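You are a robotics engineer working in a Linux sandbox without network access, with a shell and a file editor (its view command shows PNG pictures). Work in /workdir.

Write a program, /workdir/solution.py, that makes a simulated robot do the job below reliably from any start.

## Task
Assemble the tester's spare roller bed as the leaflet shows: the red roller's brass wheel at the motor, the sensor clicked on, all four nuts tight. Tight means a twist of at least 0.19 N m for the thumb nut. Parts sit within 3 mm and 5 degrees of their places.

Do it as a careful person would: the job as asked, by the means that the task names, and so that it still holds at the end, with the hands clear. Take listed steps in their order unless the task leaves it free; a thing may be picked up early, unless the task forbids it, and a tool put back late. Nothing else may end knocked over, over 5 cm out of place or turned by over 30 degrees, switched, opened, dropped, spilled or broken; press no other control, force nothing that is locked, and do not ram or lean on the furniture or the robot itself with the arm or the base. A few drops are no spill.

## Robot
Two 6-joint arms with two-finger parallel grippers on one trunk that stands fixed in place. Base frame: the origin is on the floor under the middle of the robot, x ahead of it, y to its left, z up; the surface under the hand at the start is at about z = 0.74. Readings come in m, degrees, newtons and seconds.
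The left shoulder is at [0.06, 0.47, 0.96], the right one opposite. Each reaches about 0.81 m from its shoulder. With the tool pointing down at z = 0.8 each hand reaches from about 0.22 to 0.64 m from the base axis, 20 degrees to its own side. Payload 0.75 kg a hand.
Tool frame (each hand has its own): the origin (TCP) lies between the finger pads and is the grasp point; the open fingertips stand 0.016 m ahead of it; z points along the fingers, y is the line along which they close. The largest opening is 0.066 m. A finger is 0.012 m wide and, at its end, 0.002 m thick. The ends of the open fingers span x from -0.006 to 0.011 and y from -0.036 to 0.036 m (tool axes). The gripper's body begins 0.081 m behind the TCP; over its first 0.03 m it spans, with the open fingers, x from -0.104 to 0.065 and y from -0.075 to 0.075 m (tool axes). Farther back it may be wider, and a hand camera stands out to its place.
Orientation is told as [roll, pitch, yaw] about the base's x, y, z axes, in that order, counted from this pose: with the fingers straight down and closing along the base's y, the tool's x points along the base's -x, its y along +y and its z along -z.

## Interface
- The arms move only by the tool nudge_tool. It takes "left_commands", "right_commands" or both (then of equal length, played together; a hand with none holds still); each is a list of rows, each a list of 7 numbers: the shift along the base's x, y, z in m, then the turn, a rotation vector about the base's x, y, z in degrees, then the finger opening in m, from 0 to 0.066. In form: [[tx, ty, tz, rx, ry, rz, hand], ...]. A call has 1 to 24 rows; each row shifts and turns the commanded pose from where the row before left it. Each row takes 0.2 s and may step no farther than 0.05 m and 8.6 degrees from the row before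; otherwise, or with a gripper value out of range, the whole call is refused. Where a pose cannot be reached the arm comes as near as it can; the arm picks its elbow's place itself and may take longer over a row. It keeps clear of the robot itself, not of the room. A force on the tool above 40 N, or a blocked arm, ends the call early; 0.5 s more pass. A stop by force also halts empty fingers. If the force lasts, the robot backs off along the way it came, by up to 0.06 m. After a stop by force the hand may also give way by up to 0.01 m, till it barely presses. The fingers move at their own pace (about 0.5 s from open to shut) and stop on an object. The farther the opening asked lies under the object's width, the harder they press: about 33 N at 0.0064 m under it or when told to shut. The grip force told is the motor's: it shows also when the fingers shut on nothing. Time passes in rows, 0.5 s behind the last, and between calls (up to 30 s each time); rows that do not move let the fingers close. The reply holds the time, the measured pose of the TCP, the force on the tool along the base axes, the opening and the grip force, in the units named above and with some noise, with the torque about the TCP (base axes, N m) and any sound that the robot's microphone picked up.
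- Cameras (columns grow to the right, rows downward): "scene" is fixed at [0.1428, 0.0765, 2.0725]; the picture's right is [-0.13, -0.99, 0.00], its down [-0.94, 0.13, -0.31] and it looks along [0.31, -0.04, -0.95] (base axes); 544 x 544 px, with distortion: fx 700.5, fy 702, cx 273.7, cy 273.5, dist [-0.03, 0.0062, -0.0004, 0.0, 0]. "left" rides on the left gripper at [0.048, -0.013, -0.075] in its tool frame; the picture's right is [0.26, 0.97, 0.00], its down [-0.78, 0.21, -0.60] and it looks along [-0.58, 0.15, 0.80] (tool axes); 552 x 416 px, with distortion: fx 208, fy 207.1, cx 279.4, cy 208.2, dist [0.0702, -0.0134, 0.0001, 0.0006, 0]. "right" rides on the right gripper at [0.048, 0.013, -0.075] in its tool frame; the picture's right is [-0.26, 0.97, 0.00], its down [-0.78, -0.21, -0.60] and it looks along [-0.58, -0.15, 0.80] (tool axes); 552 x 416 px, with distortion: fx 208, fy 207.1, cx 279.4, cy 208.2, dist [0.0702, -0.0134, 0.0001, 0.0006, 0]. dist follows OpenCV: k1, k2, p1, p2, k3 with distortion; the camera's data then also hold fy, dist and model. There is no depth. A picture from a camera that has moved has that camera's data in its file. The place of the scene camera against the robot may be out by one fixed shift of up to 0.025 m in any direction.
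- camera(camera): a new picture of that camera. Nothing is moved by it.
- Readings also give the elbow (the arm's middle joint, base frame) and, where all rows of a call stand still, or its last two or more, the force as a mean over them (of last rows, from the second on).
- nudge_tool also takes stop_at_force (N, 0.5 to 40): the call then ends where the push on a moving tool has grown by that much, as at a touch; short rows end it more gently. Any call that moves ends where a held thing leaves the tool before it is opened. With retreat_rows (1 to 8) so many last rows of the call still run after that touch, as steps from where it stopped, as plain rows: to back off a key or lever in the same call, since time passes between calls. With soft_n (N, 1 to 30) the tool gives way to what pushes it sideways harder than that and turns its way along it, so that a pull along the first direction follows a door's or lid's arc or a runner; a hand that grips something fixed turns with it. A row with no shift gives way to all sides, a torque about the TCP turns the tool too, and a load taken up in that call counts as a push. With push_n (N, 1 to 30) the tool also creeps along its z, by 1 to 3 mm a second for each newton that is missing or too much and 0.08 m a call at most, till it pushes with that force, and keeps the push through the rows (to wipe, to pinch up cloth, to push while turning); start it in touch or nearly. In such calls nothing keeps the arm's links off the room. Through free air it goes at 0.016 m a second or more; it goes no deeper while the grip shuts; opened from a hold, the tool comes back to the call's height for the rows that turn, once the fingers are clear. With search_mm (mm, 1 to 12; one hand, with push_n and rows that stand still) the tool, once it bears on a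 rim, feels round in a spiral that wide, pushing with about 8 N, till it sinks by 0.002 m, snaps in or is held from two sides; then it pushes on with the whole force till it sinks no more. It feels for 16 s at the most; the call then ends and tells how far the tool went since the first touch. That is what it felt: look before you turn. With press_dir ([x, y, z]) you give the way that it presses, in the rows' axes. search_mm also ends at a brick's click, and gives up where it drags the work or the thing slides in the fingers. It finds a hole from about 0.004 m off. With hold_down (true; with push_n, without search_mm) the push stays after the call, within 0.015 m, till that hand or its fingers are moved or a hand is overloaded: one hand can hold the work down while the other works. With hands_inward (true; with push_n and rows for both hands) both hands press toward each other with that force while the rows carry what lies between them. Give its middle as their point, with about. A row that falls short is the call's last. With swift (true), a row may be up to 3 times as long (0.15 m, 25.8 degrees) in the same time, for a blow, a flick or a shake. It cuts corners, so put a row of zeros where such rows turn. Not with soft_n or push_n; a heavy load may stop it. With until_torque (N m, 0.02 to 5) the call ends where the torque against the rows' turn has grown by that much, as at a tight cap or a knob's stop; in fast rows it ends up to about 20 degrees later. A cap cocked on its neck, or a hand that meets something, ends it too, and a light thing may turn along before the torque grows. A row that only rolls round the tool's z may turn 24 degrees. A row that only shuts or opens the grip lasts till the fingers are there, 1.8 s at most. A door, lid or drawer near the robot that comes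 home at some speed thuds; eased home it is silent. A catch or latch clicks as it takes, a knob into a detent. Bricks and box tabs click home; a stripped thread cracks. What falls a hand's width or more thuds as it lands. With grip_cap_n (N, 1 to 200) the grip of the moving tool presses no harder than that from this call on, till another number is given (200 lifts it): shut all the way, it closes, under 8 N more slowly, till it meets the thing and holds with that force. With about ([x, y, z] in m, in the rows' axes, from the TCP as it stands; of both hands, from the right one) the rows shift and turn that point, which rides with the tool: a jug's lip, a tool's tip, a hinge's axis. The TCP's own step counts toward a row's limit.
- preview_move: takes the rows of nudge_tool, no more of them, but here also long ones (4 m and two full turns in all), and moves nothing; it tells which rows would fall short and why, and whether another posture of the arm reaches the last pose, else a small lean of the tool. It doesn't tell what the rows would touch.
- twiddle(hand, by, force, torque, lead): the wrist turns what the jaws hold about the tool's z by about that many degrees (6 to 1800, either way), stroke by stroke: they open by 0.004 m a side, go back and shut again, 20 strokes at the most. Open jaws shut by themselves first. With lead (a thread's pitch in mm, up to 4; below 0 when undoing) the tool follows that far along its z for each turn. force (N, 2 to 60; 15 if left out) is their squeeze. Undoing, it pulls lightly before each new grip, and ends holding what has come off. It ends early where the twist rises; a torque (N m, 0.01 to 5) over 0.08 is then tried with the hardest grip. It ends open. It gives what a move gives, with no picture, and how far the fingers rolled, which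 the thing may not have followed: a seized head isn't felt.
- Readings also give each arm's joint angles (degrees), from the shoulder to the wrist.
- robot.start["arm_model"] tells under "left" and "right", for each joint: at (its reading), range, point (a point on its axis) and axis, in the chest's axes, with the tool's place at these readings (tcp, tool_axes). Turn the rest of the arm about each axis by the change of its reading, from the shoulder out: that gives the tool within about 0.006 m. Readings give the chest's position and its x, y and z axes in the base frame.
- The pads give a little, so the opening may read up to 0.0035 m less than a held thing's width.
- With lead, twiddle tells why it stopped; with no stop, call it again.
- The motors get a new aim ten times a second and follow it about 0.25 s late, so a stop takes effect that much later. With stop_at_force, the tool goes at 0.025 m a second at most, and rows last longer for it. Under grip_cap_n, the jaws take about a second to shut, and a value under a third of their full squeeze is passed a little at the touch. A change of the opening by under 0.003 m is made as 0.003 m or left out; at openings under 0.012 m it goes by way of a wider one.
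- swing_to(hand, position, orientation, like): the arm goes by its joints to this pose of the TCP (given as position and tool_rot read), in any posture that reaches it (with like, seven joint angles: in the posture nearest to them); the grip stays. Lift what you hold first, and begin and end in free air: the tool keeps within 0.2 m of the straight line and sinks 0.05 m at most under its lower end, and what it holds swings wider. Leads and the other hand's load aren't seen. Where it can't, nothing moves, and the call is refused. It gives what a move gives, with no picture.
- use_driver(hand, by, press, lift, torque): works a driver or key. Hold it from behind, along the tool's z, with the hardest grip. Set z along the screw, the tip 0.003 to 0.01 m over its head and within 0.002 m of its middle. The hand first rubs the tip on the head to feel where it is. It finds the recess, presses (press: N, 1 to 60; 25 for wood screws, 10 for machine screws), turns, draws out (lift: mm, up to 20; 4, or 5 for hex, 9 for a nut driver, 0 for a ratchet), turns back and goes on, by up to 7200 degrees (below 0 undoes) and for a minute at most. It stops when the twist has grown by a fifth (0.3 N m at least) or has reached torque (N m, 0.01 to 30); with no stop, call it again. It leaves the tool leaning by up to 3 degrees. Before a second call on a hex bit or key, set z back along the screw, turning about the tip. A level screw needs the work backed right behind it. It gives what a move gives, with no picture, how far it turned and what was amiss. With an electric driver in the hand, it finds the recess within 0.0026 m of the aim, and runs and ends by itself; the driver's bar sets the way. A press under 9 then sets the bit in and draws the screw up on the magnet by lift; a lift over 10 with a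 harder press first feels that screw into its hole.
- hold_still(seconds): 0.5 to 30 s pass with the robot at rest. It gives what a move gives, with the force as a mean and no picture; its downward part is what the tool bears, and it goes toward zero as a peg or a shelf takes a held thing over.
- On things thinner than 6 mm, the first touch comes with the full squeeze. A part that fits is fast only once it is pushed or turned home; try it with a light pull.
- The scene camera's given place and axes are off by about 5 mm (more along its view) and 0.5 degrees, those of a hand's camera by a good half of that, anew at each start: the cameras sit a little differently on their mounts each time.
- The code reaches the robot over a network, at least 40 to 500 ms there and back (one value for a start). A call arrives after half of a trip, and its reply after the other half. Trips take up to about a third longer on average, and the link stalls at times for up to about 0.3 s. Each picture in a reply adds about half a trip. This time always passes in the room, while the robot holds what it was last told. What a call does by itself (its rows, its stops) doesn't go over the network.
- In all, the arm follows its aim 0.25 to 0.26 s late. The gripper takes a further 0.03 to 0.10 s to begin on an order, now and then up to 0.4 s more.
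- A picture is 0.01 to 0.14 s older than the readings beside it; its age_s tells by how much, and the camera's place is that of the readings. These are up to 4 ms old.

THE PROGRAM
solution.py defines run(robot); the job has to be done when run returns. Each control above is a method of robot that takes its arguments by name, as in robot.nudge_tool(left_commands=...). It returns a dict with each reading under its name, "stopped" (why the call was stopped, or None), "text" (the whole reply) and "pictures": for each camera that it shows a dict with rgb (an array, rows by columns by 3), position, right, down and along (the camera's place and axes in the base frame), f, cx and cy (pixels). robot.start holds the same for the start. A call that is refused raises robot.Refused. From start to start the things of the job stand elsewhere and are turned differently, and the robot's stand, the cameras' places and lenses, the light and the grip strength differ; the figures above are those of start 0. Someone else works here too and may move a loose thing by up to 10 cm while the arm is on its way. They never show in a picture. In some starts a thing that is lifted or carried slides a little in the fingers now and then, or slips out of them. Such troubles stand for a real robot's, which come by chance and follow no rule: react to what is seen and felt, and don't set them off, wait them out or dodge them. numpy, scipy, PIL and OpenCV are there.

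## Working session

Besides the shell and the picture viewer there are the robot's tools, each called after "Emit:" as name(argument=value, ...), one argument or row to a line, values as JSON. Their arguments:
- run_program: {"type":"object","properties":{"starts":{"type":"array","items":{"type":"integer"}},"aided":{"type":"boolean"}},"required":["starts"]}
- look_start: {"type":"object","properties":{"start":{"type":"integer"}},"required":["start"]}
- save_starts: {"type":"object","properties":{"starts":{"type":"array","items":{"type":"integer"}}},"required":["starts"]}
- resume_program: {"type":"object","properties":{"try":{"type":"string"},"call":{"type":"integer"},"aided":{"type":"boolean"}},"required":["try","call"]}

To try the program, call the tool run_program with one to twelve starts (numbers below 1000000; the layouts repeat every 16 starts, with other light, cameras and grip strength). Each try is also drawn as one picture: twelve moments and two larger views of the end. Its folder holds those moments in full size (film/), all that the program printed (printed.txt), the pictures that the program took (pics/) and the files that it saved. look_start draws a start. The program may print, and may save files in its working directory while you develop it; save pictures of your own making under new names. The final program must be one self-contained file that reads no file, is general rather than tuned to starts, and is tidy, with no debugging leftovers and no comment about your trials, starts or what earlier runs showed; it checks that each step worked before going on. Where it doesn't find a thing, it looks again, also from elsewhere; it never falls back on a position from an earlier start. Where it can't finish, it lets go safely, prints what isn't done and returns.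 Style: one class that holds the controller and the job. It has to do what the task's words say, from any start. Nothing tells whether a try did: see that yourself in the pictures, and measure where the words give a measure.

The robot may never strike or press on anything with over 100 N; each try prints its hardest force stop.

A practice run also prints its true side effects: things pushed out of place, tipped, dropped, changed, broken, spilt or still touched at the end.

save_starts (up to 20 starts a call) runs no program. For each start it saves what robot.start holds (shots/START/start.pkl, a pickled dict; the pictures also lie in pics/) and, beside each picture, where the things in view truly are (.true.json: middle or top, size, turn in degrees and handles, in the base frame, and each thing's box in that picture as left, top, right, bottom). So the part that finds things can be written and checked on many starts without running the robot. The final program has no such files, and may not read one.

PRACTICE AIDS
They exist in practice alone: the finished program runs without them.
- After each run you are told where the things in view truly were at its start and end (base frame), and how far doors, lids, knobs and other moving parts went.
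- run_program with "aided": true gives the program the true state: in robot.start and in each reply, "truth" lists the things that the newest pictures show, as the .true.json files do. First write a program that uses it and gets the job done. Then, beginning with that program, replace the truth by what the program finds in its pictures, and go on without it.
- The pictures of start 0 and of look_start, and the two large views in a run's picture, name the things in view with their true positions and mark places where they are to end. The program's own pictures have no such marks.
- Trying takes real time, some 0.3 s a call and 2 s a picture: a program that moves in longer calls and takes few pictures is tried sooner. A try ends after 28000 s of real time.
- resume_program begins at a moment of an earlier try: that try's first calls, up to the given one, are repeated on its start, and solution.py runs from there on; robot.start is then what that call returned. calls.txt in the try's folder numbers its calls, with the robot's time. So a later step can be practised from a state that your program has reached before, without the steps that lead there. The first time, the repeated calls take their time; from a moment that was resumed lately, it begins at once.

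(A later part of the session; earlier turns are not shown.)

Emit:
run_program(
  starts=[2],
  aided=true,
)

```text
start 2: the program ran to its end; ended at 1819 s after 745 calls; force stops 0; side effects: none; picture: runs/032_start2/film.png
truly, at the start (base frame, m): roller bed frame middle [0.43, 0.048, 0.77], turned -103.0 degrees; drive roller middle [0.549, 0.302, 0.759], turned -82.0 degrees; idle roller middle [0.528, 0.396, 0.759], turned -82.0 degrees; idle roller middle [0.535, 0.349, 0.759], turned -82.0 degrees; idle roller middle [0.548, 0.254, 0.759], turned -82.0 degrees; clamp bar middle [0.53, -0.235, 0.758], turned -90.0 degrees; clamp bar middle [0.58, -0.235, 0.758], turned -90.0 degrees; speed sensor middle [0.455, -0.335, 0.756], turned -90.0 degrees; thumb nut middle [0.465, -0.133, 0.751], turned 90.0 degrees; thumb nut middle [0.443, -0.185, 0.751], turned 90.0 degrees; thumb nut middle [0.467, -0.268, 0.751], turned 48.0 degrees; thumb nut middle [0.303, -0.337, 0.747], turned -54.0 degrees; clamp tray middle [0.51, -0.235, 0.746], turned -90.0 degrees; roller tray middle [0.538, 0.324, 0.748], turned -82.0 degrees
truly, at the end (base frame, m): roller bed frame middle [0.325, 0.024, 0.77], turned -89.0 degrees; drive roller middle [0.297, 0.09, 0.772], turned 92.0 degrees; idle roller middle [0.307, -0.043, 0.772], turned -89.0 degrees; idle roller middle [0.308, -0.009, 0.772], turned -89.0 degrees; idle roller middle [0.305, 0.057, 0.772], turned -88.0 degrees; clamp bar middle [0.368, 0.026, 0.786], turned -89.0 degrees; clamp bar middle [0.245, 0.022, 0.786], turned -89.0 degrees; speed sensor middle [0.307, 0.024, 0.765], turned -88.0 degrees; thumb nut middle [0.248, -0.076, 0.799], turned 122.0 degrees; thumb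 nut middle [0.37, -0.072, 0.799], turned 132.0 degrees; thumb nut middle [0.365, 0.123, 0.799], turned 117.0 degrees; thumb nut middle [0.243, 0.12, 0.799], turned 23.0 degrees; playmat middle [0.486, 0.562, 0.76], its own corners [[0.415, 0.656, 0.745], [0.433, 0.478, 0.746], [0.558, 0.467, 0.778], [0.546, 0.656, 0.745]], 29% lying open; mat tray middle [0.485, 0.565, 0.757], turned -90.0 degrees; roller tray middle [0.538, 0.324, 0.748], turned -82.0 degrees; red plug middle [0.295, 0.782, 0.746], turned 0.0 degrees
The roller bed is assembled.
```

```bash
cd /workdir; R=$(ls -d runs/* | tail -1); echo $R; grep -v " fit[0-9]" $R/log.txt | cut -c1-220
```

```text
runs/032_start2
0 calibrate ====
5   find_frame -> [ 0.4   0.06 -1.8 ]
21   find_frame -> [ 0.41  0.05 -1.8 ]
22   spot_parts -> scene ssor(453 -341 1.81) rler(545 298 1.54) iler(552 250 1.54) iler(539 346 1.51) iler(533 394 1.49) cbar(530 -242 1.88) cbar(580 -242 1.87) tnut(302 -342 1.96) tnut(466 -274 1.95) tnut(465 -139 1.77)
22 bring_frame_near ==== t59
22   best_spot -> [ 0.41  0.05 -1.8 ] [ 0.31  0.02 -1.57] 84.9
43   find_frame -> [0.31 0.01 4.72]
43   best_spot -> [0.31 0.01 4.72] [0.31 0.02 4.71] -0.8
43   bring_frame_near -> [0.31 0.01 4.72] unhandy 3.8
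43 fit_part ==== sensor [0. 0.] t112
46 pick right [ 448.7  -341.2   765.62] tilt 0 lean 0 roll -0 yaw -1
53   pick -> 0.0192 [-0.    1.06  0.07  0.24  0.11  0.07]
60   lower -> True [ 0.13  0.1  -0.09  0.12 -0.23  0.11] lean 1 roll -1 yaw 1 [-2.2, -4.7, 1.1]
61 TEXT heard: snap
64 fit_part ==== red roller [-67.   0.] t153
68 pick left [542.63 295.59 757.53] tilt 0 lean 0 roll -0 yaw 7
74   pick -> 0.0192 [ 0.   -1.19  0.05 -0.08 -0.07 -0.14]
87   lower -> True [ 0.12  0.42 -0.11  0.04  0.12 -0.13] lean 0 roll -0 yaw -179 [-2.8, 2.6, 4.5]
88   looks_seated -> True
91 fit_part ==== idle roller [-33.   0.] t212
95 pick left [549.33 248.34 756.33] tilt 0 lean 0 roll 0 yaw 7
101   pick -> 0.019 [ 0.   -0.88 -0.12  0.06 -0.04  0.04]
112   lower -> True [-1.83  0.24  0.67 -0.14 -0.13 -0.22] lean 1 roll -0 yaw 0 [-5.0, 6.4, 1.1]
113   looks_seated -> True
116 fit_part ==== idle roller [33.  0.] t261
119 pick left [537.55 344.95 756.42] tilt 0 lean 0 roll 0 yaw 7
126   pick -> 0.0187 [ 0.   -0.23  2.06 -0.06 -0.01 -0.14]
137   lower -> True [-0.11  0.35 -0.18 -0.14 -0.04 -0.12] lean 0 roll -0 yaw 0 [-2.7, 4.6, -1.1]
138   looks_seated -> True
141 fit_part ==== idle roller [67.  0.] t309
144 pick left [531.42 393.36 756.69] tilt 0 lean 0 roll -0 yaw 7
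150 STOPPED stopped in row 6 (left hand): the held thing left the tool; the commanded pose is now the measured one
150 SETBACK in move : stopped in row 6 (left hand): the held thing left the tool; the commanded pose is now the measured one
150 recover  t328
155   find_frame -> [0.31 0.02 4.72]
156   spot_parts -> scene iler(536 392 1.46) cbar(528 -242 1.89) cbar(578 -243 1.88) tnut(299 -341 1.95) tnut(464 -274 1.95) tnut(464 -139 1.78) tnut(441 -191 1.70)
156 fit_part ==== idle roller [67.  0.] t337
159 pick left [529.83 391.35 756.46] tilt 0 lean 0 roll 0 yaw 8
165   pick -> 0.019 [ 0.   -0.28  0.45 -0.21  0.12 -0.01]
173   lower -> True [-1.33  0.35 -0.24 -0.25 -0.13 -0.12] lean 4 roll -4 yaw 0 [-2.5, 1.7, 2.0]
174   looks_seated -> True
177 fit_part ==== clamp bar [ 0. 61.] t381
182 pick right [ 529.26 -237.26  758.18] tilt 11 lean 13 roll -10 yaw 90
189   pick -> 0.0154 [ 0.95  0.    0.59  0.14 -0.06  0.01]
200   lower -> True [-0.56  2.2   2.66  0.63 -0.21  0.1 ] lean 7 roll -2 yaw 91 [-2.6, -4.6, -1.6]
201   lower -> True [-1.03  2.2   1.69  0.44 -0.2   0.24] lean 7 roll -2 yaw 91 [-4.7, -5.6, -2.6]
202   looks_seated -> True
205 fit_part ==== clamp bar [  0. -61.] t438
208 pick right [ 579.56 -237.7   757.8 ] tilt 10 lean 10 roll -10 yaw 89
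214   pick -> 0.0154 [ 0.64  0.    0.57 -0.05 -0.19  0.05]
225   lower -> True [-0.05  1.47 -0.26  0.67 -0.16  0.27] lean 2 roll 2 yaw 90 [2.2, 3.2, -0.9]
226   lower -> True [-0.12  1.37  0.36  0.58 -0.25  0.2 ] lean 2 roll 2 yaw 90 [0.1, 0.2, 0.5]
227   looks_seated -> True
230 fit_part ==== thumb nut [-98. -61.] t485
233 pick right [ 298.89 -342.61  754.64] tilt 0 lean 16 roll -0 yaw 35
241 SETBACK in pick : the thumb nut wasn't gripped
241 recover  t516
246   find_frame -> [0.31 0.02 4.72]
247   spot_parts -> scene tnut(326 -321 1.93) tnut(464 -274 1.92) tnut(464 -139 1.78) tnut(442 -191 1.71)
247 fit_part ==== thumb nut [-98. -61.] t527
250 pick right [ 325.3  -321.79  754.18] tilt 0 lean 16 roll -0 yaw 30
259   pick -> 0.0247 [-1.12 -0.65 -0.29 -0.07  0.35  0.13]
267   lower -> True [-0.54 -0.52  0.3   0.1   0.16  0.11] lean 16 roll -0 yaw 75 [-0.5, -1.6, 4.5]
269   holds_fast -> True
272 screw_down ==== t584
286   run_nut -> left False 300 0.0245 0.06
299   run_nut -> left False 602 0.023 0.07
308   run_nut -> left False 903 0.0245 -0.01
317   run_nut -> left False 1203 0.023 0.1
326   run_nut -> left False 1504 0.023 0.02
335   run_nut -> left False 1805 0.0247 0.05
346   run_nut -> left False 2106 0.023 0.06
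354   run_nut -> left True 2116 0.0242 -0.08
361   wring_nut -> 0.44 0.0233
363   screw_down -> turned 2116
363 fit_part ==== thumb nut [-98.  61.] t847
368 pick right [ 463.42 -274.79  758.19] tilt 0 lean 24 roll -0 yaw 30
375   pick -> 0.0233 [-0.22 -0.12  1.33  0.03 -0.01  0.  ]
388   lower -> True [-0.18 -0.31  0.58  0.03  0.04  0.19] lean 26 roll -0 yaw 61 [-1.9, -2.6, 1.6]
390   holds_fast -> True
393 screw_down ==== t911
405   run_nut -> left False 299 0.0247 0.07
414   run_nut -> left False 597 0.023 0.09
423   run_nut -> left False 896 0.0247 0.07
433   run_nut -> left False 1195 0.023 0.0
442   run_nut -> left False 1494 0.024 0.05
450   run_nut -> left False 1793 0.023 0.09
459   run_nut -> left False 2091 0.0233 0.02
467   run_nut -> left True 2112 0.0247 -0.15
482   wring_nut -> 0.36 0.0242
492   wring_nut -> 0.45 0.0233
494   screw_down -> turned 2112
494 fit_part ==== thumb nut [ 98. -61.] t1179
499 pick right [ 464.3  -139.62  759.21] tilt 0 lean 0 roll -0 yaw 60
508   pick -> 0.023 [ 0.3   0.52  1.74  0.11 -0.46  0.19]
519   lower -> True [-0.15  0.44  1.51  0.01 -0.13 -0.06] lean 1 roll 1 yaw 60 [-3.6, -8.1, 6.3]
521   holds_fast -> True
524 screw_down ==== t1240
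535   run_nut -> right False 301 0.023 0.01
545   run_nut -> right False 601 0.0238 -0.02
555   run_nut -> right False 902 0.023 0.07
564   run_nut -> right False 1203 0.0238 0.0
573   run_nut -> right False 1503 0.0247 0.07
583   run_nut -> right False 1804 0.023 0.07
592   run_nut -> right False 2104 0.0245 0.19
602   run_nut -> right True 2126 0.023 -0.13
615   wring_nut -> 0.3 0.0233
626   wring_nut -> 0.4 0.0242
628   screw_down -> turned 2126
628 fit_part ==== thumb nut [98. 61.] t1520
632 pick right [ 441.63 -191.49  758.8 ] tilt 0 lean 0 roll -0 yaw 41
640   pick -> 0.0247 [ 0.51  0.3  -0.63  0.02  0.05 -0.21]
649   lower -> True [-0.61 -0.05  0.1  -0.03  0.1  -0.06] lean 0 roll -0 yaw 46 [-3.8, -4.3, 6.0]
651   holds_fast -> True
654 screw_down ==== t1571
665   run_nut -> right False 299 0.023 0.05
675   run_nut -> right False 598 0.023 0.07
685   run_nut -> right False 897 0.0242 0.04
694   run_nut -> right False 1196 0.023 0.09
703   run_nut -> right False 1495 0.0233 0.1
712   run_nut -> right False 1795 0.0245 0.08
721   run_nut -> right False 2094 0.023 0.12
731   run_nut -> right True 2110 0.0245 -0.11
738   wring_nut -> 0.38 0.0233
740   screw_down -> turned 2110
740 recover  t1804
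   TRUE drive roller [-66.48  -8.34  19.  ] yaw -179 tilt 7
   TRUE idle roller [66.68 -0.67 19.  ] yaw 0 tilt 53
   TRUE idle roller [32.7   0.93 19.  ] yaw 0 tilt 7
   TRUE idle roller [-33.34  -0.92  19.  ] yaw 1 tilt 7
   TRUE clamp bar [-1.25 61.53 33.  ] yaw 0 tilt 0
   TRUE clamp bar [  0.6  -61.52  33.  ] yaw 0 tilt 0
   TRUE speed sensor [-0.31  0.5  12.  ] yaw 1 tilt 0
   TRUE thumb nut [ 98.64 -60.23  46.  ] yaw -149 tilt 0
   TRUE thumb nut [96.77 61.82 46.  ] yaw -139 tilt 0
   TRUE thumb nut [-98.29  60.22  46.  ] yaw -154 tilt 0
   TRUE thumb nut [-97.42 -61.81  46.  ] yaw 112 tilt 0
END t1819 real 3049 cpu 118
```

```bash
cd /workdir; ls; wc -l src/*; cat src/a_geometry.py src/b_models.py
```

```text
dev
pics
runs
shots
solution.py
src
start0
  112 src/a_geometry.py
  151 src/b_models.py
  179 src/c_vision.py
   89 src/c_wide.py
   87 src/d_kinds.py
  268 src/m_robot.py
   60 src/m_seek.py
  123 src/n_pull.py
  215 src/o_handle.py
  121 src/p_nuts.py
 1405 total
"""Assembles the spare roller bed: sensor, four rollers, two clamp bars, four thumb nuts.

Parts are located by fitting their edges to the pictures. The bed's frame also serves as the
calibration target for both arms and the scene camera. Poses are 4 x 4 matrices in metres.
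"""
from itertools import product
from types import SimpleNamespace as Record

import cv2
import numpy as np
from scipy.spatial import ConvexHull
from scipy.spatial.transform import Rotation

MM = 0.001
TABLE = 0.74
PLATE_TOP = TABLE + 13 * MM
REACH_AHEAD = 0.71
DOWN = np.diag([-1.0, 1.0, -1.0])
UP = np.array([0.0, 0.0, 1.0])


# Poses

def pose(p=(0, 0, 0), R=None):
    T = np.eye(4)
    T[:3, 3] = p
    if R is not None:
        T[:3, :3] = R
    return T


def turn(vector):
    return cv2.Rodrigues(np.array(vector, float))[0]


def yawed(angle):
    return turn([0, 0, angle])


def heading(v):
    return np.arctan2(v[1], v[0])


def wrap(angle, period=2 * np.pi):
    return (angle + period / 2) % period - period / 2


def unit(v):
    return v / (np.linalg.norm(v, axis=-1, keepdims=True) + 1e-15)


def squared_up(axes):
    """The rotation whose columns are nearest to these axes."""
    u, _, vt = np.linalg.svd(np.transpose(axes))
    return u @ vt


def inv(T):
    return pose(-T[:3, :3].T @ T[:3, 3], T[:3, :3].T)


def carry(T, points):
    return np.asarray(points, float) @ T[:3, :3].T + T[:3, 3]


def twist(x):
    return pose(x[:3], turn(x[3:]))


def untwist(T):
    return np.r_[T[:3, 3], Rotation.from_matrix(T[:3, :3]).as_rotvec()]


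def gap(A, B):
    """The shift and the turn, in base axes, that lead from pose A to pose B."""
    return untwist(pose(B[:3, 3] - A[:3, 3], B[:3, :3] @ A[:3, :3].T))


def spread(mm, degrees, about=None):
    """Covariance of a pose that is uncertain along and about the axes of `about`."""
    sigma = np.r_[np.broadcast_to(mm, 3) * MM, np.radians(np.broadcast_to(degrees, 3))]
    A = np.eye(6)
    if about is not None:
        A[:3, :3] = A[3:, 3:] = about[:3, :3]
        A[:3, 3:] = np.cross(about[:3, 3], about[:3, :3].T).T
    return A @ np.diag(sigma ** 2) @ A.T


def forward(arm, q):
    """The tool's pose and Jacobian at joint angles q."""
    R, t, axes, points = np.eye(3), np.zeros(3), [], []
    for axis, point, angle in zip(arm.axes, arm.points, q - arm.zero):
        axes.append(R @ axis)
        points.append(R @ point + t)
        R = R @ turn(axis * angle)
        t = points[-1] - R @ point
    T = pose(t, R) @ arm.home
    return T, np.vstack([np.cross(axes, T[:3, 3] - points).T, np.transpose(axes)])


def inverse(arm, goal, q):
    """The joint angles next to q that bring the tool to the goal."""
    for _ in range(30):
        T, J = forward(arm, q)
        error = gap(T, goal)
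        if np.abs(error).max() < 1e-6:
            break
        step = np.linalg.solve(J.T @ J + 1e-6 * np.eye(6), J.T @ error)
        q = q + step * min(1, 0.4 / np.abs(step).max())
    return q


# Shapes, given in millimetres: edge samples to match, and convex solids that hide them

def new_shape(step):
    return Record(step=step, points=[], tangents=[], rods=[], solids=[])


def between(a, b, count):
    return a + np.outer((np.arange(count) + 0.5) / count, b - a)


def add_line(shape, a, b):
    a, b = np.array(a, float), np.array(b, float)
    count = max(1, round(np.linalg.norm(b - a) / shape.step))
    shape.points += list(between(a, b, count))
    shape.tangents += [unit(b - a)] * count


def add_prism(shape, outline, depth):
    near = np.array(outline, float)
    far = near + depth
    for i in range(len(near)):
        add_line(shape, near[i - 1], near[i])
        add_line(shape, far[i - 1], far[i])
        add_line(shape, near[i], far[i])


def add_box(shape, xs, ys, zs):
    add_prism(shape, [(xs[i], ys[j], zs[0]) for i, j in ((0, 0), (1, 0), (1, 1), (0, 1))],
              (0, 0, zs[1] - zs[0]))
    shape.solids.append(list(product(xs, ys, zs)))


def circle(centre, axis, radius, count):
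    u = unit(np.cross(axis, (1.0, 0, 0)))
    angles = 2 * np.pi * (np.arange(count) + 0.5) / count
    spokes = np.outer(np.cos(angles), u) + np.outer(np.sin(angles), np.cross(axis, u))
    return centre + radius * spokes, np.cross(axis, spokes)


def add_circle(shape, centre, radius, axis=UP):
    points, tangents = circle(centre, axis, radius, max(16, int(2 * np.pi * radius / shape.step)))
    shape.points += list(points)
    shape.tangents += list(tangents)


def add_rod(shape, a, b, radius):
    a, b = np.array(a, float), np.array(b, float)
    axis = unit(b - a)
    for end in (a, b):
        add_circle(shape, end, radius, axis)
    count = max(2, int(np.linalg.norm(b - a) / shape.step))
    shape.rods.append((between(a, b, count) * MM, axis, radius * MM))
    shape.solids.append(np.vstack([circle(end, axis, radius, 12)[0] for end in (a, b)]))


def finished(shape):
    shape.points, shape.tangents = np.array(shape.points) * MM, np.array(shape.tangents)
    shape.solids = [np.array(solid) * MM for solid in shape.solids]
    faces = [np.unique(ConvexHull(solid).equations.round(7), axis=0) for solid in shape.solids]
    most = max(map(len, faces))
    shape.planes = np.array([f[np.arange(most) % len(f)] for f in faces], np.float32)
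    return shape


RAIL_Y, RAIL_TOP, STUD_X, STUD_TOP, AXLE_Z = 61, 27, 98, 47, 18.7
NOTCHES = (-67, -33, 33, 67)
SENSOR_HEIGHT, BAR_HEIGHT, NUT_HEIGHT, THREAD_PITCH = 23.3, 11.6, 15, 1.25


def frame_shape():
    """Origin on the plate under the sensor's peg; the motor is at -x on the +y side."""
    shape = new_shape(3)
    add_box(shape, (-113.7, 113.7), (-77, 113.7), (-11, 0))
    sides = [-110] + [x + s * 8.45 for x in NOTCHES for s in (-1, 1)] + [110]
    teeth = [[(a, 10.6), (a, 25.2), (a + 1.4, RAIL_TOP), (b - 1.4, RAIL_TOP), (b, 25.2), (b, 10.6)]
             for a, b in zip(sides[::2], sides[1::2])]
    foot = [(sides[-1], 0), (sides[0], 0)]
    for y in (-RAIL_Y, RAIL_Y):
        add_prism(shape, [(x, y - 8, z) for x, z in foot + sum(teeth, [])[1:-1]], (0, 16, 0))
        for outline in teeth + [foot + [teeth[0][0], teeth[-1][-1]]]:
            shape.solids.append([(x, y + s, z) for x, z in outline for s in (-8, 8)])
        for x in (-STUD_X, STUD_X):
            add_rod(shape, (x, y, RAIL_TOP), (x, y, STUD_TOP - 0.9), 3.75)
            add_circle(shape, (x, y, STUD_TOP + 0.1), 2.95)
    add_box(shape, (-3.9, 3.9), (-7, 7), (0, 6.1))
    add_box(shape, (-3, 3), (-6, 6), (6.1, 8))
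    add_rod(shape, (-86.2, 82.9, 19), (-86.2, 110.9, 19), 11.8)
    add_rod(shape, (-86.2, 71.8, 19), (-86.2, 80.2, 19), 5.3)
    return finished(shape)


def sensor_shape():
    """Origin in the middle of the top."""
    shape = new_shape(2)
    add_box(shape, (-9.7, 9.7), (-14.8, 14.8), (-SENSOR_HEIGHT, 0))
    for y in (-7, 7):
        add_circle(shape, (0, y, 0.55), 3.25)
    return finished(shape)


def roller_shape(wheel):
    """Origin in the middle of the body, the axis along y, the brass wheel at +y."""
    shape = new_shape(3)
    add_rod(shape, (0, -51.3, 0), (0, 51.3, 0), 9.95)
    for s in (-1, 1):
        add_rod(shape, (0, s * 55.05, 0), (0, s * 62.8, 0), 7.9)
    if wheel:
        add_rod(shape, (0, 71.8, 0), (0, 79.6, 0), 12.1)
    return finished(shape)


def bar_shape():
    """Origin in the middle of the top, the length along x."""
    shape = new_shape(4)
    add_box(shape, (-109.9, 109.9), (-8, 8), (-BAR_HEIGHT, 0))
    for x in (-STUD_X, STUD_X):
        add_circle(shape, (x, 0, 0), 4.55)
    return finished(shape)


def nut_shape():
    """Origin in the middle of the top; the narrow collar is underneath."""
    shape = new_shape(2)
    add_rod(shape, (0, 0, -10), (0, 0, 0), 12.6)
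    add_rod(shape, (0, 0, -NUT_HEIGHT), (0, 0, -10), 8)
    add_circle(shape, (0, 0, 0), 4.15)
    return finished(shape)


def finger_shape(opening):
    """Both fingers in the tool's frame."""
    tip, heel = (9.1, 0.4, 17), (-0.7, 0, 15.8)
    bend, root, back = (-10.4, 2.7, -10.8), (-22.8, 6.1, -45.3), (18.2, 23.6, -31.5)
    apex, kink, corner = (2.5, 2.05, -1.5), (9.8, 5.4, -37), (-16.9, 7.3, -55.6)
    edges = ((tip, heel), (heel, bend), (bend, root), (tip, back), (apex, kink), (apex, corner),
             ((2, 7.5, -55.6), corner))
    wedge = [tip, heel, bend, root, back, (18, 5, -31.5), (-24, 7, -58), (-10, 24, -31.5)]
    knuckle = [(x, y, z) for x, z in ((18, -31), (24, -37), (26, -46), (22, -54), (0, -50))
               for y in (6, 28)]
    base = list(product((-24, 18), (7, 30), (-56, -72)))
    shape = new_shape(2.5)
    for side in (-1, 1):
        def placed(points):
            return (np.array(points) + (0, opening / MM / 2, 0)) * (1, side, 1)
        for edge in edges:
            a, b = placed(edge)
            add_line(shape, a, a + (b - a) * (0.8 if edge[1] is back else 1))
        shape.solids += [placed(solid) for solid in (wedge, knuckle, base)]
    return finished(shape)
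```

```bash
cd /workdir; cat src/c_vision.py src/c_wide.py src/d_kinds.py
```

```text
# Fitting a shape's edges to a picture

def make_view(picture):
    rgb = np.asarray(picture["rgb"])
    axes = [picture[name] for name in ("right", "down", "along")]
    return Record(
        T=pose(picture["position"], squared_up(axes)), rgb=rgb,
        image=cv2.GaussianBlur(np.sqrt(rgb.astype(np.float32) / 255 + 0.02), (0, 0), 0.6),
        focus=np.array([picture["f"], picture.get("fy", picture["f"])]),
        centre=np.array([picture["cx"], picture["cy"]]),
        distortion=picture.get("dist", (0, 0, 0, 0, 0)), free=np.ones(rgb.shape[:2], bool))


def project(view, points):
    depth = np.maximum(points[..., 2], MM)
    x, y = points[..., 0] / depth, points[..., 1] / depth
    r = np.minimum(x * x + y * y, 3.3)
    k1, k2, p1, p2, k3 = view.distortion
    gain = 1 + r * (k1 + r * (k2 + r * k3))
    bent = [x * gain + 2 * p1 * x * y + p2 * (r + 2 * x * x),
            y * gain + p1 * (r + 2 * y * y) + 2 * p2 * x * y]
    return np.stack(bent, -1) * view.focus + view.centre


def sample(image, pixels):
    pixels = pixels.astype(np.float32)
    return cv2.remap(image, pixels[..., 0], pixels[..., 1], cv2.INTER_LINEAR,
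                     borderMode=cv2.BORDER_REPLICATE)


def is_free(view, pixels):
    height, width = view.free.shape
    u, v = np.moveaxis(np.rint(np.clip(pixels, 0, (width - 1, height - 1))).astype(int), -1, 0)
    return (u > 2) & (u < width - 3) & (v > 2) & (v < height - 3) & view.free[v, u]


def cover(view, shape, T):
    """Marks what a shape hides in the view, so that nothing is matched there."""
    mask = np.zeros(view.free.shape, np.uint8)
    for solid in shape.solids:
        corners = carry(T, solid)
        points = np.vstack([corners, ((corners[:, None] + corners) / 2).reshape(-1, 3)])
        pixels = project(view, points[points[:, 2] > 5 * MM]).clip(-2000, 2000)
        if len(pixels) > 2:
            cv2.fillConvexPoly(mask, cv2.convexHull(np.rint(pixels).astype(np.int32)), 1)
    view.free = view.free & (cv2.dilate(mask, np.ones((7, 7), np.uint8)) == 0)


def hidden(shape, eye, points):
    """Which points lie behind one of the shape's solids, seen from the eye."""
    normals, offsets = shape.planes[..., :3].reshape(-1, 3), shape.planes[..., 3].ravel() + 1e-4
    a = normals @ eye.astype(np.float32) + offsets
    b = points.astype(np.float32) @ normals.T + offsets
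    with np.errstate(divide="ignore", invalid="ignore"):
        t = a / (a - b)
    size = (len(points),) + shape.planes.shape[:2]
    enter = np.where(a > 0, np.where(b > 0, 2, t), 0).reshape(size).max(2)
    leave = np.where((a <= 0) & (b > 0), t, 1).reshape(size).min(2)
    return (enter < leave).any(1)


def visible_edges(shape, T, others=()):
    """Edge samples of a shape at T in the camera; `others` are shapes in its own frame."""
    eye = inv(T)[:3, 3]
    points, tangents = [shape.points], [shape.tangents]
    for spine, axis, radius in shape.rods:
        sight = eye - spine[0]
        sight -= axis * (sight @ axis)
        ratio = radius / max(np.linalg.norm(sight), radius)
        if ratio < 0.8:
            side = np.cross(axis, unit(sight)) * np.sqrt(1 - ratio ** 2)
            points += [spine + radius * (unit(sight) * ratio + s * side) for s in (-1, 1)]
            tangents.append(np.tile(axis, (2 * len(spine), 1)))
    points, tangents = np.concatenate(points), np.concatenate(tangents)
    for other, place in [(shape, pose()), *others]:
        back = inv(place)
        seen = ~hidden(other, carry(back, eye), carry(back, points))
        points, tangents = points[seen], tangents[seen]
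    return points, tangents


def in_picture(view, T, points, tangents):
    """The samples that show in the view, with their pixels and edge normals."""
    ahead = carry(T, points)
    pixels = project(view, ahead)
    along = project(view, ahead + 1e-4 * tangents @ T[:3, :3].T) - pixels
    long_enough = np.linalg.norm(along, axis=1) * ahead[:, 2] > 0.2e-4 * view.focus[0]
    shown = is_free(view, pixels) & (ahead[:, 2] > 0.015) & long_enough
    return points[shown], pixels[shown], unit(along[shown])[:, ::-1] * (-1, 1)


def match_edges(view, pixels, normals, sigma):
    """For each sample, the offset of the likeliest edge along its normal, and its weight."""
    reach = np.ceil(2.5 * sigma) + 2
    steps = np.arange(-reach, reach + 0.1, 0.5)
    lines = pixels[:, None] + normals[:, None] * steps[:, None]
    along = (normals[:, ::-1] * (1, -1))[:, None]
    profile = sum(sample(view.image, lines + k * along) for k in (-1, 0, 1)) / 3
    slope = np.linalg.norm(profile[:, 2:] - profile[:, :-2], axis=2)
    a, b, c = slope[:, :-2], slope[:, 1:-1], slope[:, 2:]
    offset = steps[2:-2] + 0.25 * (a - c) / np.minimum(a - 2 * b + c, -1e-9)
    weight = ((b >= a) & (b > c)) * b * b / (b * b + 0.025 ** 2)
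    weight = weight * np.exp(-0.5 * (offset / sigma) ** 2)
    best = np.arange(len(pixels)), weight.argmax(1)
    return offset[best], weight[best]


def refine(view, shape, T, guess, doubt, others=(), sigmas=(3, 2, 1.5, 1, 0.7, 0.7)):
    """Pulls the pose T onto the nearest edges, held back by the guess and its covariance."""
    prior = np.linalg.inv(doubt)
    for i, sigma in enumerate(sigmas):
        if i % 2 == 0:
            edges = visible_edges(shape, T, others)
        points, pixels, normals = in_picture(view, T, *edges)
        if len(points) < 10:
            return Record(T=T, information=0 * prior, score=0, support=0)
        offset, weight = match_edges(view, pixels, normals, sigma)
        moved = project(view, carry(T, points[:, None] + 1e-5 * np.eye(3))) - pixels[:, None]
        slope = np.einsum("nkj,nj->nk", moved, normals) * 1e5
        J = np.c_[slope, np.cross(points, slope)]
        weighted = J.T * weight / (2 * sigma) ** 2
        pull = weighted @ offset - prior @ untwist(inv(guess) @ T)
        T = T @ twist(np.linalg.solve(weighted @ J + prior, pull))
    return Record(T=T, information=weighted @ J, score=weight.mean(), support=weight.sum())


def edge_maps(image, free, blur, floor=0.025):
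    """Edge strength in eight directions, widened by `blur` pixels."""
    gx, gy = (cv2.Sobel(image, cv2.CV_32F, k, 1 - k, scale=1 / 8) for k in (1, 0))
    xx, yy, xy = (gx * gx).sum(2), (gy * gy).sum(2), (gx * gy).sum(2)
    strength = (xx + yy) / (xx + yy + floor ** 2) * free
    double_angle = np.arctan2(2 * xy, xx - yy)
    maps = []
    for k in range(8):
        edges = (strength * np.exp(4 * np.cos(double_angle - k * np.pi / 4) - 4)).astype(np.float32)
        edges = cv2.dilate(edges, np.ones((blur // 2 * 2 + 1,) * 2, np.uint8))
        edges = cv2.GaussianBlur(edges, (0, 0), blur / 2)
        maps.append(edges - 0.7 * cv2.GaussianBlur(edges, (0, 0), 3 * blur))
    return np.array(maps)


def direction_of(normals):
    return np.rint(heading(normals.T) * 8 / np.pi).astype(int) % 8


def search(view, shape, guess, doubt, others=(), keep=5):
    """The best fit of a shape among poses drawn around the guess."""
    random = np.random.default_rng(0)
    points, _, normals = in_picture(view, guess, *visible_edges(shape, guess, others))
    fits = [refine(view, shape, guess, guess, doubt, others)]
    if len(points) < 10:
        return fits[0]
    chosen = random.permutation(len(points))[:250]
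    points, directions = points[chosen], direction_of(normals[chosen])
    maps, root = edge_maps(view.image, view.free, 4), np.linalg.cholesky(doubt)

    def rate(draws):
        x = draws @ root.T
        turned = points @ Rotation.from_rotvec(x[:, 3:]).as_matrix().transpose(0, 2, 1)
        pixels = project(view, carry(guess, turned + x[:, None, :3]))
        at = np.rint(pixels.clip(0, np.subtract(view.free.shape[::-1], 1))).astype(int)
        return maps[directions, at[..., 1], at[..., 0]].mean(1) - 0.002 * (draws ** 2).sum(1)

    draws = random.normal(size=(3000, 6)) * 1.2
    for scatter, best in ((0.3, 60), (0.12, 30)):
        draws = draws[np.argsort(-rate(draws))[:best]]
        brood = draws[:, None] + random.normal(size=(best, 40, 6)) * scatter
        brood[:, 0] = draws
        draws = brood[np.arange(best), rate(brood.reshape(-1, 6)).reshape(best, 40).argmax(1)]
    tried = [project(view, carry(fits[0].T, points))]
    for draw in draws[np.argsort(-rate(draws))]:
        T = guess @ twist(root @ draw)
        pixels = project(view, carry(T, points))
        if len(fits) <= keep and all(np.abs(pixels - p).sum(1).mean() > 3 for p in tried):
            tried.append(pixels)
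            fits.append(refine(view, shape, T, guess, doubt, others))
    return max(fits, key=lambda fit: fit.support * fit.score)


# Spotting things anywhere on the table, in a view laid flat on a grid

CELL = 2 * MM
GRID = np.stack(np.broadcast_arrays(np.arange(0.17, 0.8, CELL), np.arange(-0.62, 0.56, CELL)[:, None],
                                    TABLE + 0.016), -1)


def tints(view):
    """Red and blue against green, and brightness, as logarithms relative to the table's white."""
    red, green, blue = np.moveaxis(np.log(view.rgb.astype(np.float32) + 8), -1, 0)
    tint = np.stack([red - green, blue - green, (red + green + blue) / 3], -1)
    seen = tint[view.free]
    pale = (np.abs(seen[:, :2]).sum(1) < 0.5) & (seen[:, 2] >= np.median(seen[:, 2]))
    return tint - np.median(seen[pale] if pale.any() else seen, 0)


def flatten(view):
    pixels = project(view, carry(inv(view.T), GRID))
    free = is_free(view, pixels)
    return Record(edges=edge_maps(sample(view.image, pixels), free, 2), free=free,
                  tints=sample(tints(view), pixels))


def outline_of(shape, count):
    """Points around the main solid as seen from above, and their normals, as complex numbers."""
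    corners = shape.solids[0][:, :2].round(6)
    corners = corners[ConvexHull(corners).vertices] @ (1, 1j)
    sides = np.roll(corners, -1) - corners
    ends = np.cumsum(abs(sides))
    along = (np.arange(count) + 0.5) / count * ends[-1]
    i = np.searchsorted(ends, along)
    return corners[i] + sides[i] * (1 - (ends[i] - along) / abs(sides[i])), sides[i] * 1j


def likeness(flat, tint, tolerance):
    return np.exp(-0.5 * (((flat.tints - tint) / tolerance) ** 2).sum(-1)) * flat.free


def sweep(flat, kind, most):
    """The places where a kind's outline and colour match best: rows of score, x, y, yaw."""
    outline, normals = outline_of(kind.shape, 48)
    inner = outline.mean() + 0.7 * (outline[::2] - outline.mean())
    size, pad = flat.free.shape, 90
    maps = np.r_[flat.edges, [likeness(flat, *kind.tint)]].astype(np.float32)
    maps = np.pad(maps, ((0, 0), (pad, pad), (pad, pad)))
    best, best_yaw = np.zeros(size, np.float32), np.zeros(size)
    for yaw in np.arange(0, np.pi, min(0.2, 4.5 * MM / abs(outline).max())):
        channels = np.r_[np.rint((np.angle(normals) + yaw) * 8 / np.pi) % 8, [8] * len(inner)]
        cells = (np.r_[outline, inner] - outline.mean()) * np.exp(1j * yaw) / CELL + pad * (1 + 1j)
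        score = np.zeros(size, np.float32)
        for k, i, j in np.rint([channels, cells.imag, cells.real]).astype(int).T:
            score += maps[k, i:i + size[0], j:j + size[1]]
        best_yaw[score > best] = yaw
        best = np.maximum(best, score)
    best[GRID[..., 0] > REACH_AHEAD] = 0
    places = []
    for _ in range(most):
        cell = np.unravel_index(best.argmax(), size)
        places.append((best[cell] / len(outline), *GRID[cell][:2], best_yaw[cell]))
        local = ((GRID - GRID[cell])[..., :2] @ (1, 1j)) * np.exp(-1j * best_yaw[cell])
        best[(abs(local.real) < 1.3 * np.ptp(outline.real) / 2 + 0.005)
             & (abs(local.imag) < 1.3 * np.ptp(outline.imag) / 2 + 0.005)] = 0
    return places


def spot(view, flat, kind, most):
    """The likeliest things of a kind in a view; a good one has a merit of 1.4 or more."""
    found = []
    for match, x, y, yaw in sweep(flat, kind, most):
        footing = pose((x, y, TABLE), yawed(yaw))
        guesses = [inv(view.T) @ footing @ stance for stance in kind.stances]
        fits = [refine(view, kind.shape, T, T, spread(3, kind.tilt)) for T in guesses]
        fit = max(fits, key=lambda fit: fit.score)
        found.append(Record(kind=kind, footing=footing, T=view.T @ fit.T, merit=match + fit.score))
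    return found


def tray_points(flat):
    """Points along the rims of the yellow trays, and others that mark the ground they cover."""
    yellow = (likeness(flat, *TRAY_TINT) > 0.2).astype(np.uint8)
    for operation, size in ((cv2.MORPH_CLOSE, 15), (cv2.MORPH_OPEN, 25)):
        yellow = cv2.morphologyEx(yellow, operation, np.ones((size, size), np.uint8))
    trays = np.zeros_like(yellow)
    for contour in cv2.findContours(yellow, cv2.RETR_EXTERNAL, cv2.CHAIN_APPROX_SIMPLE)[0]:
        cv2.fillConvexPoly(trays, cv2.convexHull(contour), 1)
    rims = trays > cv2.erode(trays, np.ones((3, 3), np.uint8))
    return np.r_[GRID[rims][::2] - UP * 0.003, GRID[::8, ::8][trays[::8, ::8] > 0] - UP * 0.03]


# The kinds of part. A grip is the tool's pose in the part's frame: `grips` serve to fit the part,
# `rough_grips` only to lay it down elsewhere, in one of its `rests`. `stances` are the ways it may
# be found lying, `alike` the turns that leave it the same, `tilt` its angles' doubt in degrees.

def turned(yaw=0, pitch=0, roll=0):
    roll, pitch, yaw = np.radians([roll, pitch, yaw])
    return pose(R=yawed(yaw) @ turn((roll, 0, 0)) @ turn((0, pitch, 0)))


def grip_at(tips, yaw, pitch=0, roll=0):
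    """The grip whose lower fingertip corner is at this height (mm); angles in degrees."""
    height = tips + 6 * abs(np.sin(np.radians(pitch)))
    return pose(UP * height * MM) @ turned(yaw, pitch, roll) @ pose((0, 0, 0.016), DOWN)


def lying(shape, T, height):
    """The turned pose T, centred over the origin and resting on a support this high (mm)."""
    main, everything = carry(T, shape.solids[0]), carry(T, np.vstack(shape.solids))
    return pose((*-main.mean(0)[:2], height * MM - everything[:, 2].min())) @ T


def width_in(shape, grip):
    return np.ptp(carry(inv(grip), shape.solids[0])[:, 1])


def frame_kind():
    shape = frame_shape()
    return Record(name="frame", shape=shape, tint=((-0.26, 0.06, -0.5), (0.12, 0.1, 0.35)),
                  stances=[lying(shape, turned(yaw), 2) for yaw in (0, 180)], tilt=(0.5, 0.5, 2))


def sensor_kind():
    shape = sensor_shape()
    grips = [grip_at(-15, yaw, pitch) for yaw in (90, -90) for pitch in range(-24, 25, 8)]
    return Record(name="sensor", shape=shape, tint=((-0.27, 0.53, -0.53), (0.2, 0.2, 0.4)),
                  stances=[lying(shape, pose(), 2)], tilt=(1, 1, 8), alike=[pose(), turned(180)],
                  grips=grips, rough_grips=grips, rests=[(pose(), 0)], gape=16 * MM)


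def roller_kind(name, wheel, tint):
    shape = roller_shape(wheel)
    grips = [pose((0, 0.006 * wheel, 0)) @ grip_at(0, yaw, pitch, roll) @ pose((0, 0, 0.008))
             for yaw in (-90, 90) for pitch in range(-30, 31, 6) for roll in (-12, 0, 12)]
    stances = [pose(UP * 0.016) @ turned(yaw) for yaw in ((0, 180) if wheel else (0,))]
    alike = [turned(yaw, pitch) for yaw in ((0,) if wheel else (0, 180)) for pitch in range(-24, 25, 4)]
    return Record(name=name, shape=shape, tint=tint, stances=stances, tilt=(1.5, 0.01, 5),
                  alike=alike, grips=grips, rough_grips=grips, rests=[(pose(), 0)], gape=14 * MM)


def bar_kind():
    shape = bar_shape()
    on_edge = pose(UP * -BAR_HEIGHT / 2 * MM) @ turned(roll=90)
    leans = list(product((0, 180), range(-36, 37, 12), range(-24, 25, 6)))
    rough_grips = ([grip_at(-7.5, *lean) for lean in leans]
                   + [on_edge @ grip_at(-2, *lean) for lean in leans])
    rests = [(turned(roll=roll), cost)
             for roll, cost in ((0, 0), (-40, 0), (-140, 0), (-90, 20))]
    return Record(name="clamp bar", shape=shape, tint=((0, 0.04, -0.05), (0.08, 0.1, 0.3)),
                  stances=[lying(shape, pose(), 8), lying(shape, turned(roll=-90), 2)],
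                  tilt=(6, 2, 3), alike=[pose(), turned(180)],
                  grips=[grip_at(-9.5, yaw, pitch) for yaw in (0, 180) for pitch in range(-30, 31, 6)],
                  rough_grips=rough_grips, rests=rests, gape=13 * MM)


def nut_kind():
    shape = nut_shape()
    yaws = range(0, 360, 15)
    grips = [grip_at(-11, yaw, pitch) for yaw in yaws for pitch in range(-32, 33, 8)]
    return Record(name="thumb nut", shape=shape, tint=((0.18, -0.7, -0.4), (0.2, 0.3, 0.6)),
                  stances=[lying(shape, pose(), 2)], tilt=(1, 1, 0.01),
                  alike=[turned(yaw) for yaw in yaws],
                  grips=grips, rough_grips=grips, rests=[(pose(), 0)], gape=12 * MM)


FRAME, SENSOR, BAR, NUT = frame_kind(), sensor_kind(), bar_kind(), nut_kind()
DRIVE_ROLLER = roller_kind("red roller", True, ((1, -0.07, -0.7), (0.25, 0.2, 0.4)))
IDLE_ROLLER = roller_kind("idle roller", False, ((0.02, 0.04, -1.1), (0.12, 0.12, 0.3)))
TRAY_TINT = (0.16, -0.72, -0.35), (0.12, 0.2, 0.35)

STUDS = np.array([(x, y, STUD_TOP) for x in (-STUD_X, STUD_X) for y in (-RAIL_Y, RAIL_Y)]) * MM
LEAFLET = [(kind, pose(np.multiply(place, MM))) for kind, place in (
    (SENSOR, (0, 0, SENSOR_HEIGHT)),
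    (DRIVE_ROLLER, (NOTCHES[0], 0, AXLE_Z)),
    *((IDLE_ROLLER, (x, 0, AXLE_Z)) for x in NOTCHES[1:]),
    *((BAR, (0, y, RAIL_TOP + BAR_HEIGHT)) for y in (RAIL_Y, -RAIL_Y)),
    *((NUT, stud / MM + UP * NUT_HEIGHT) for stud in STUDS))]
```

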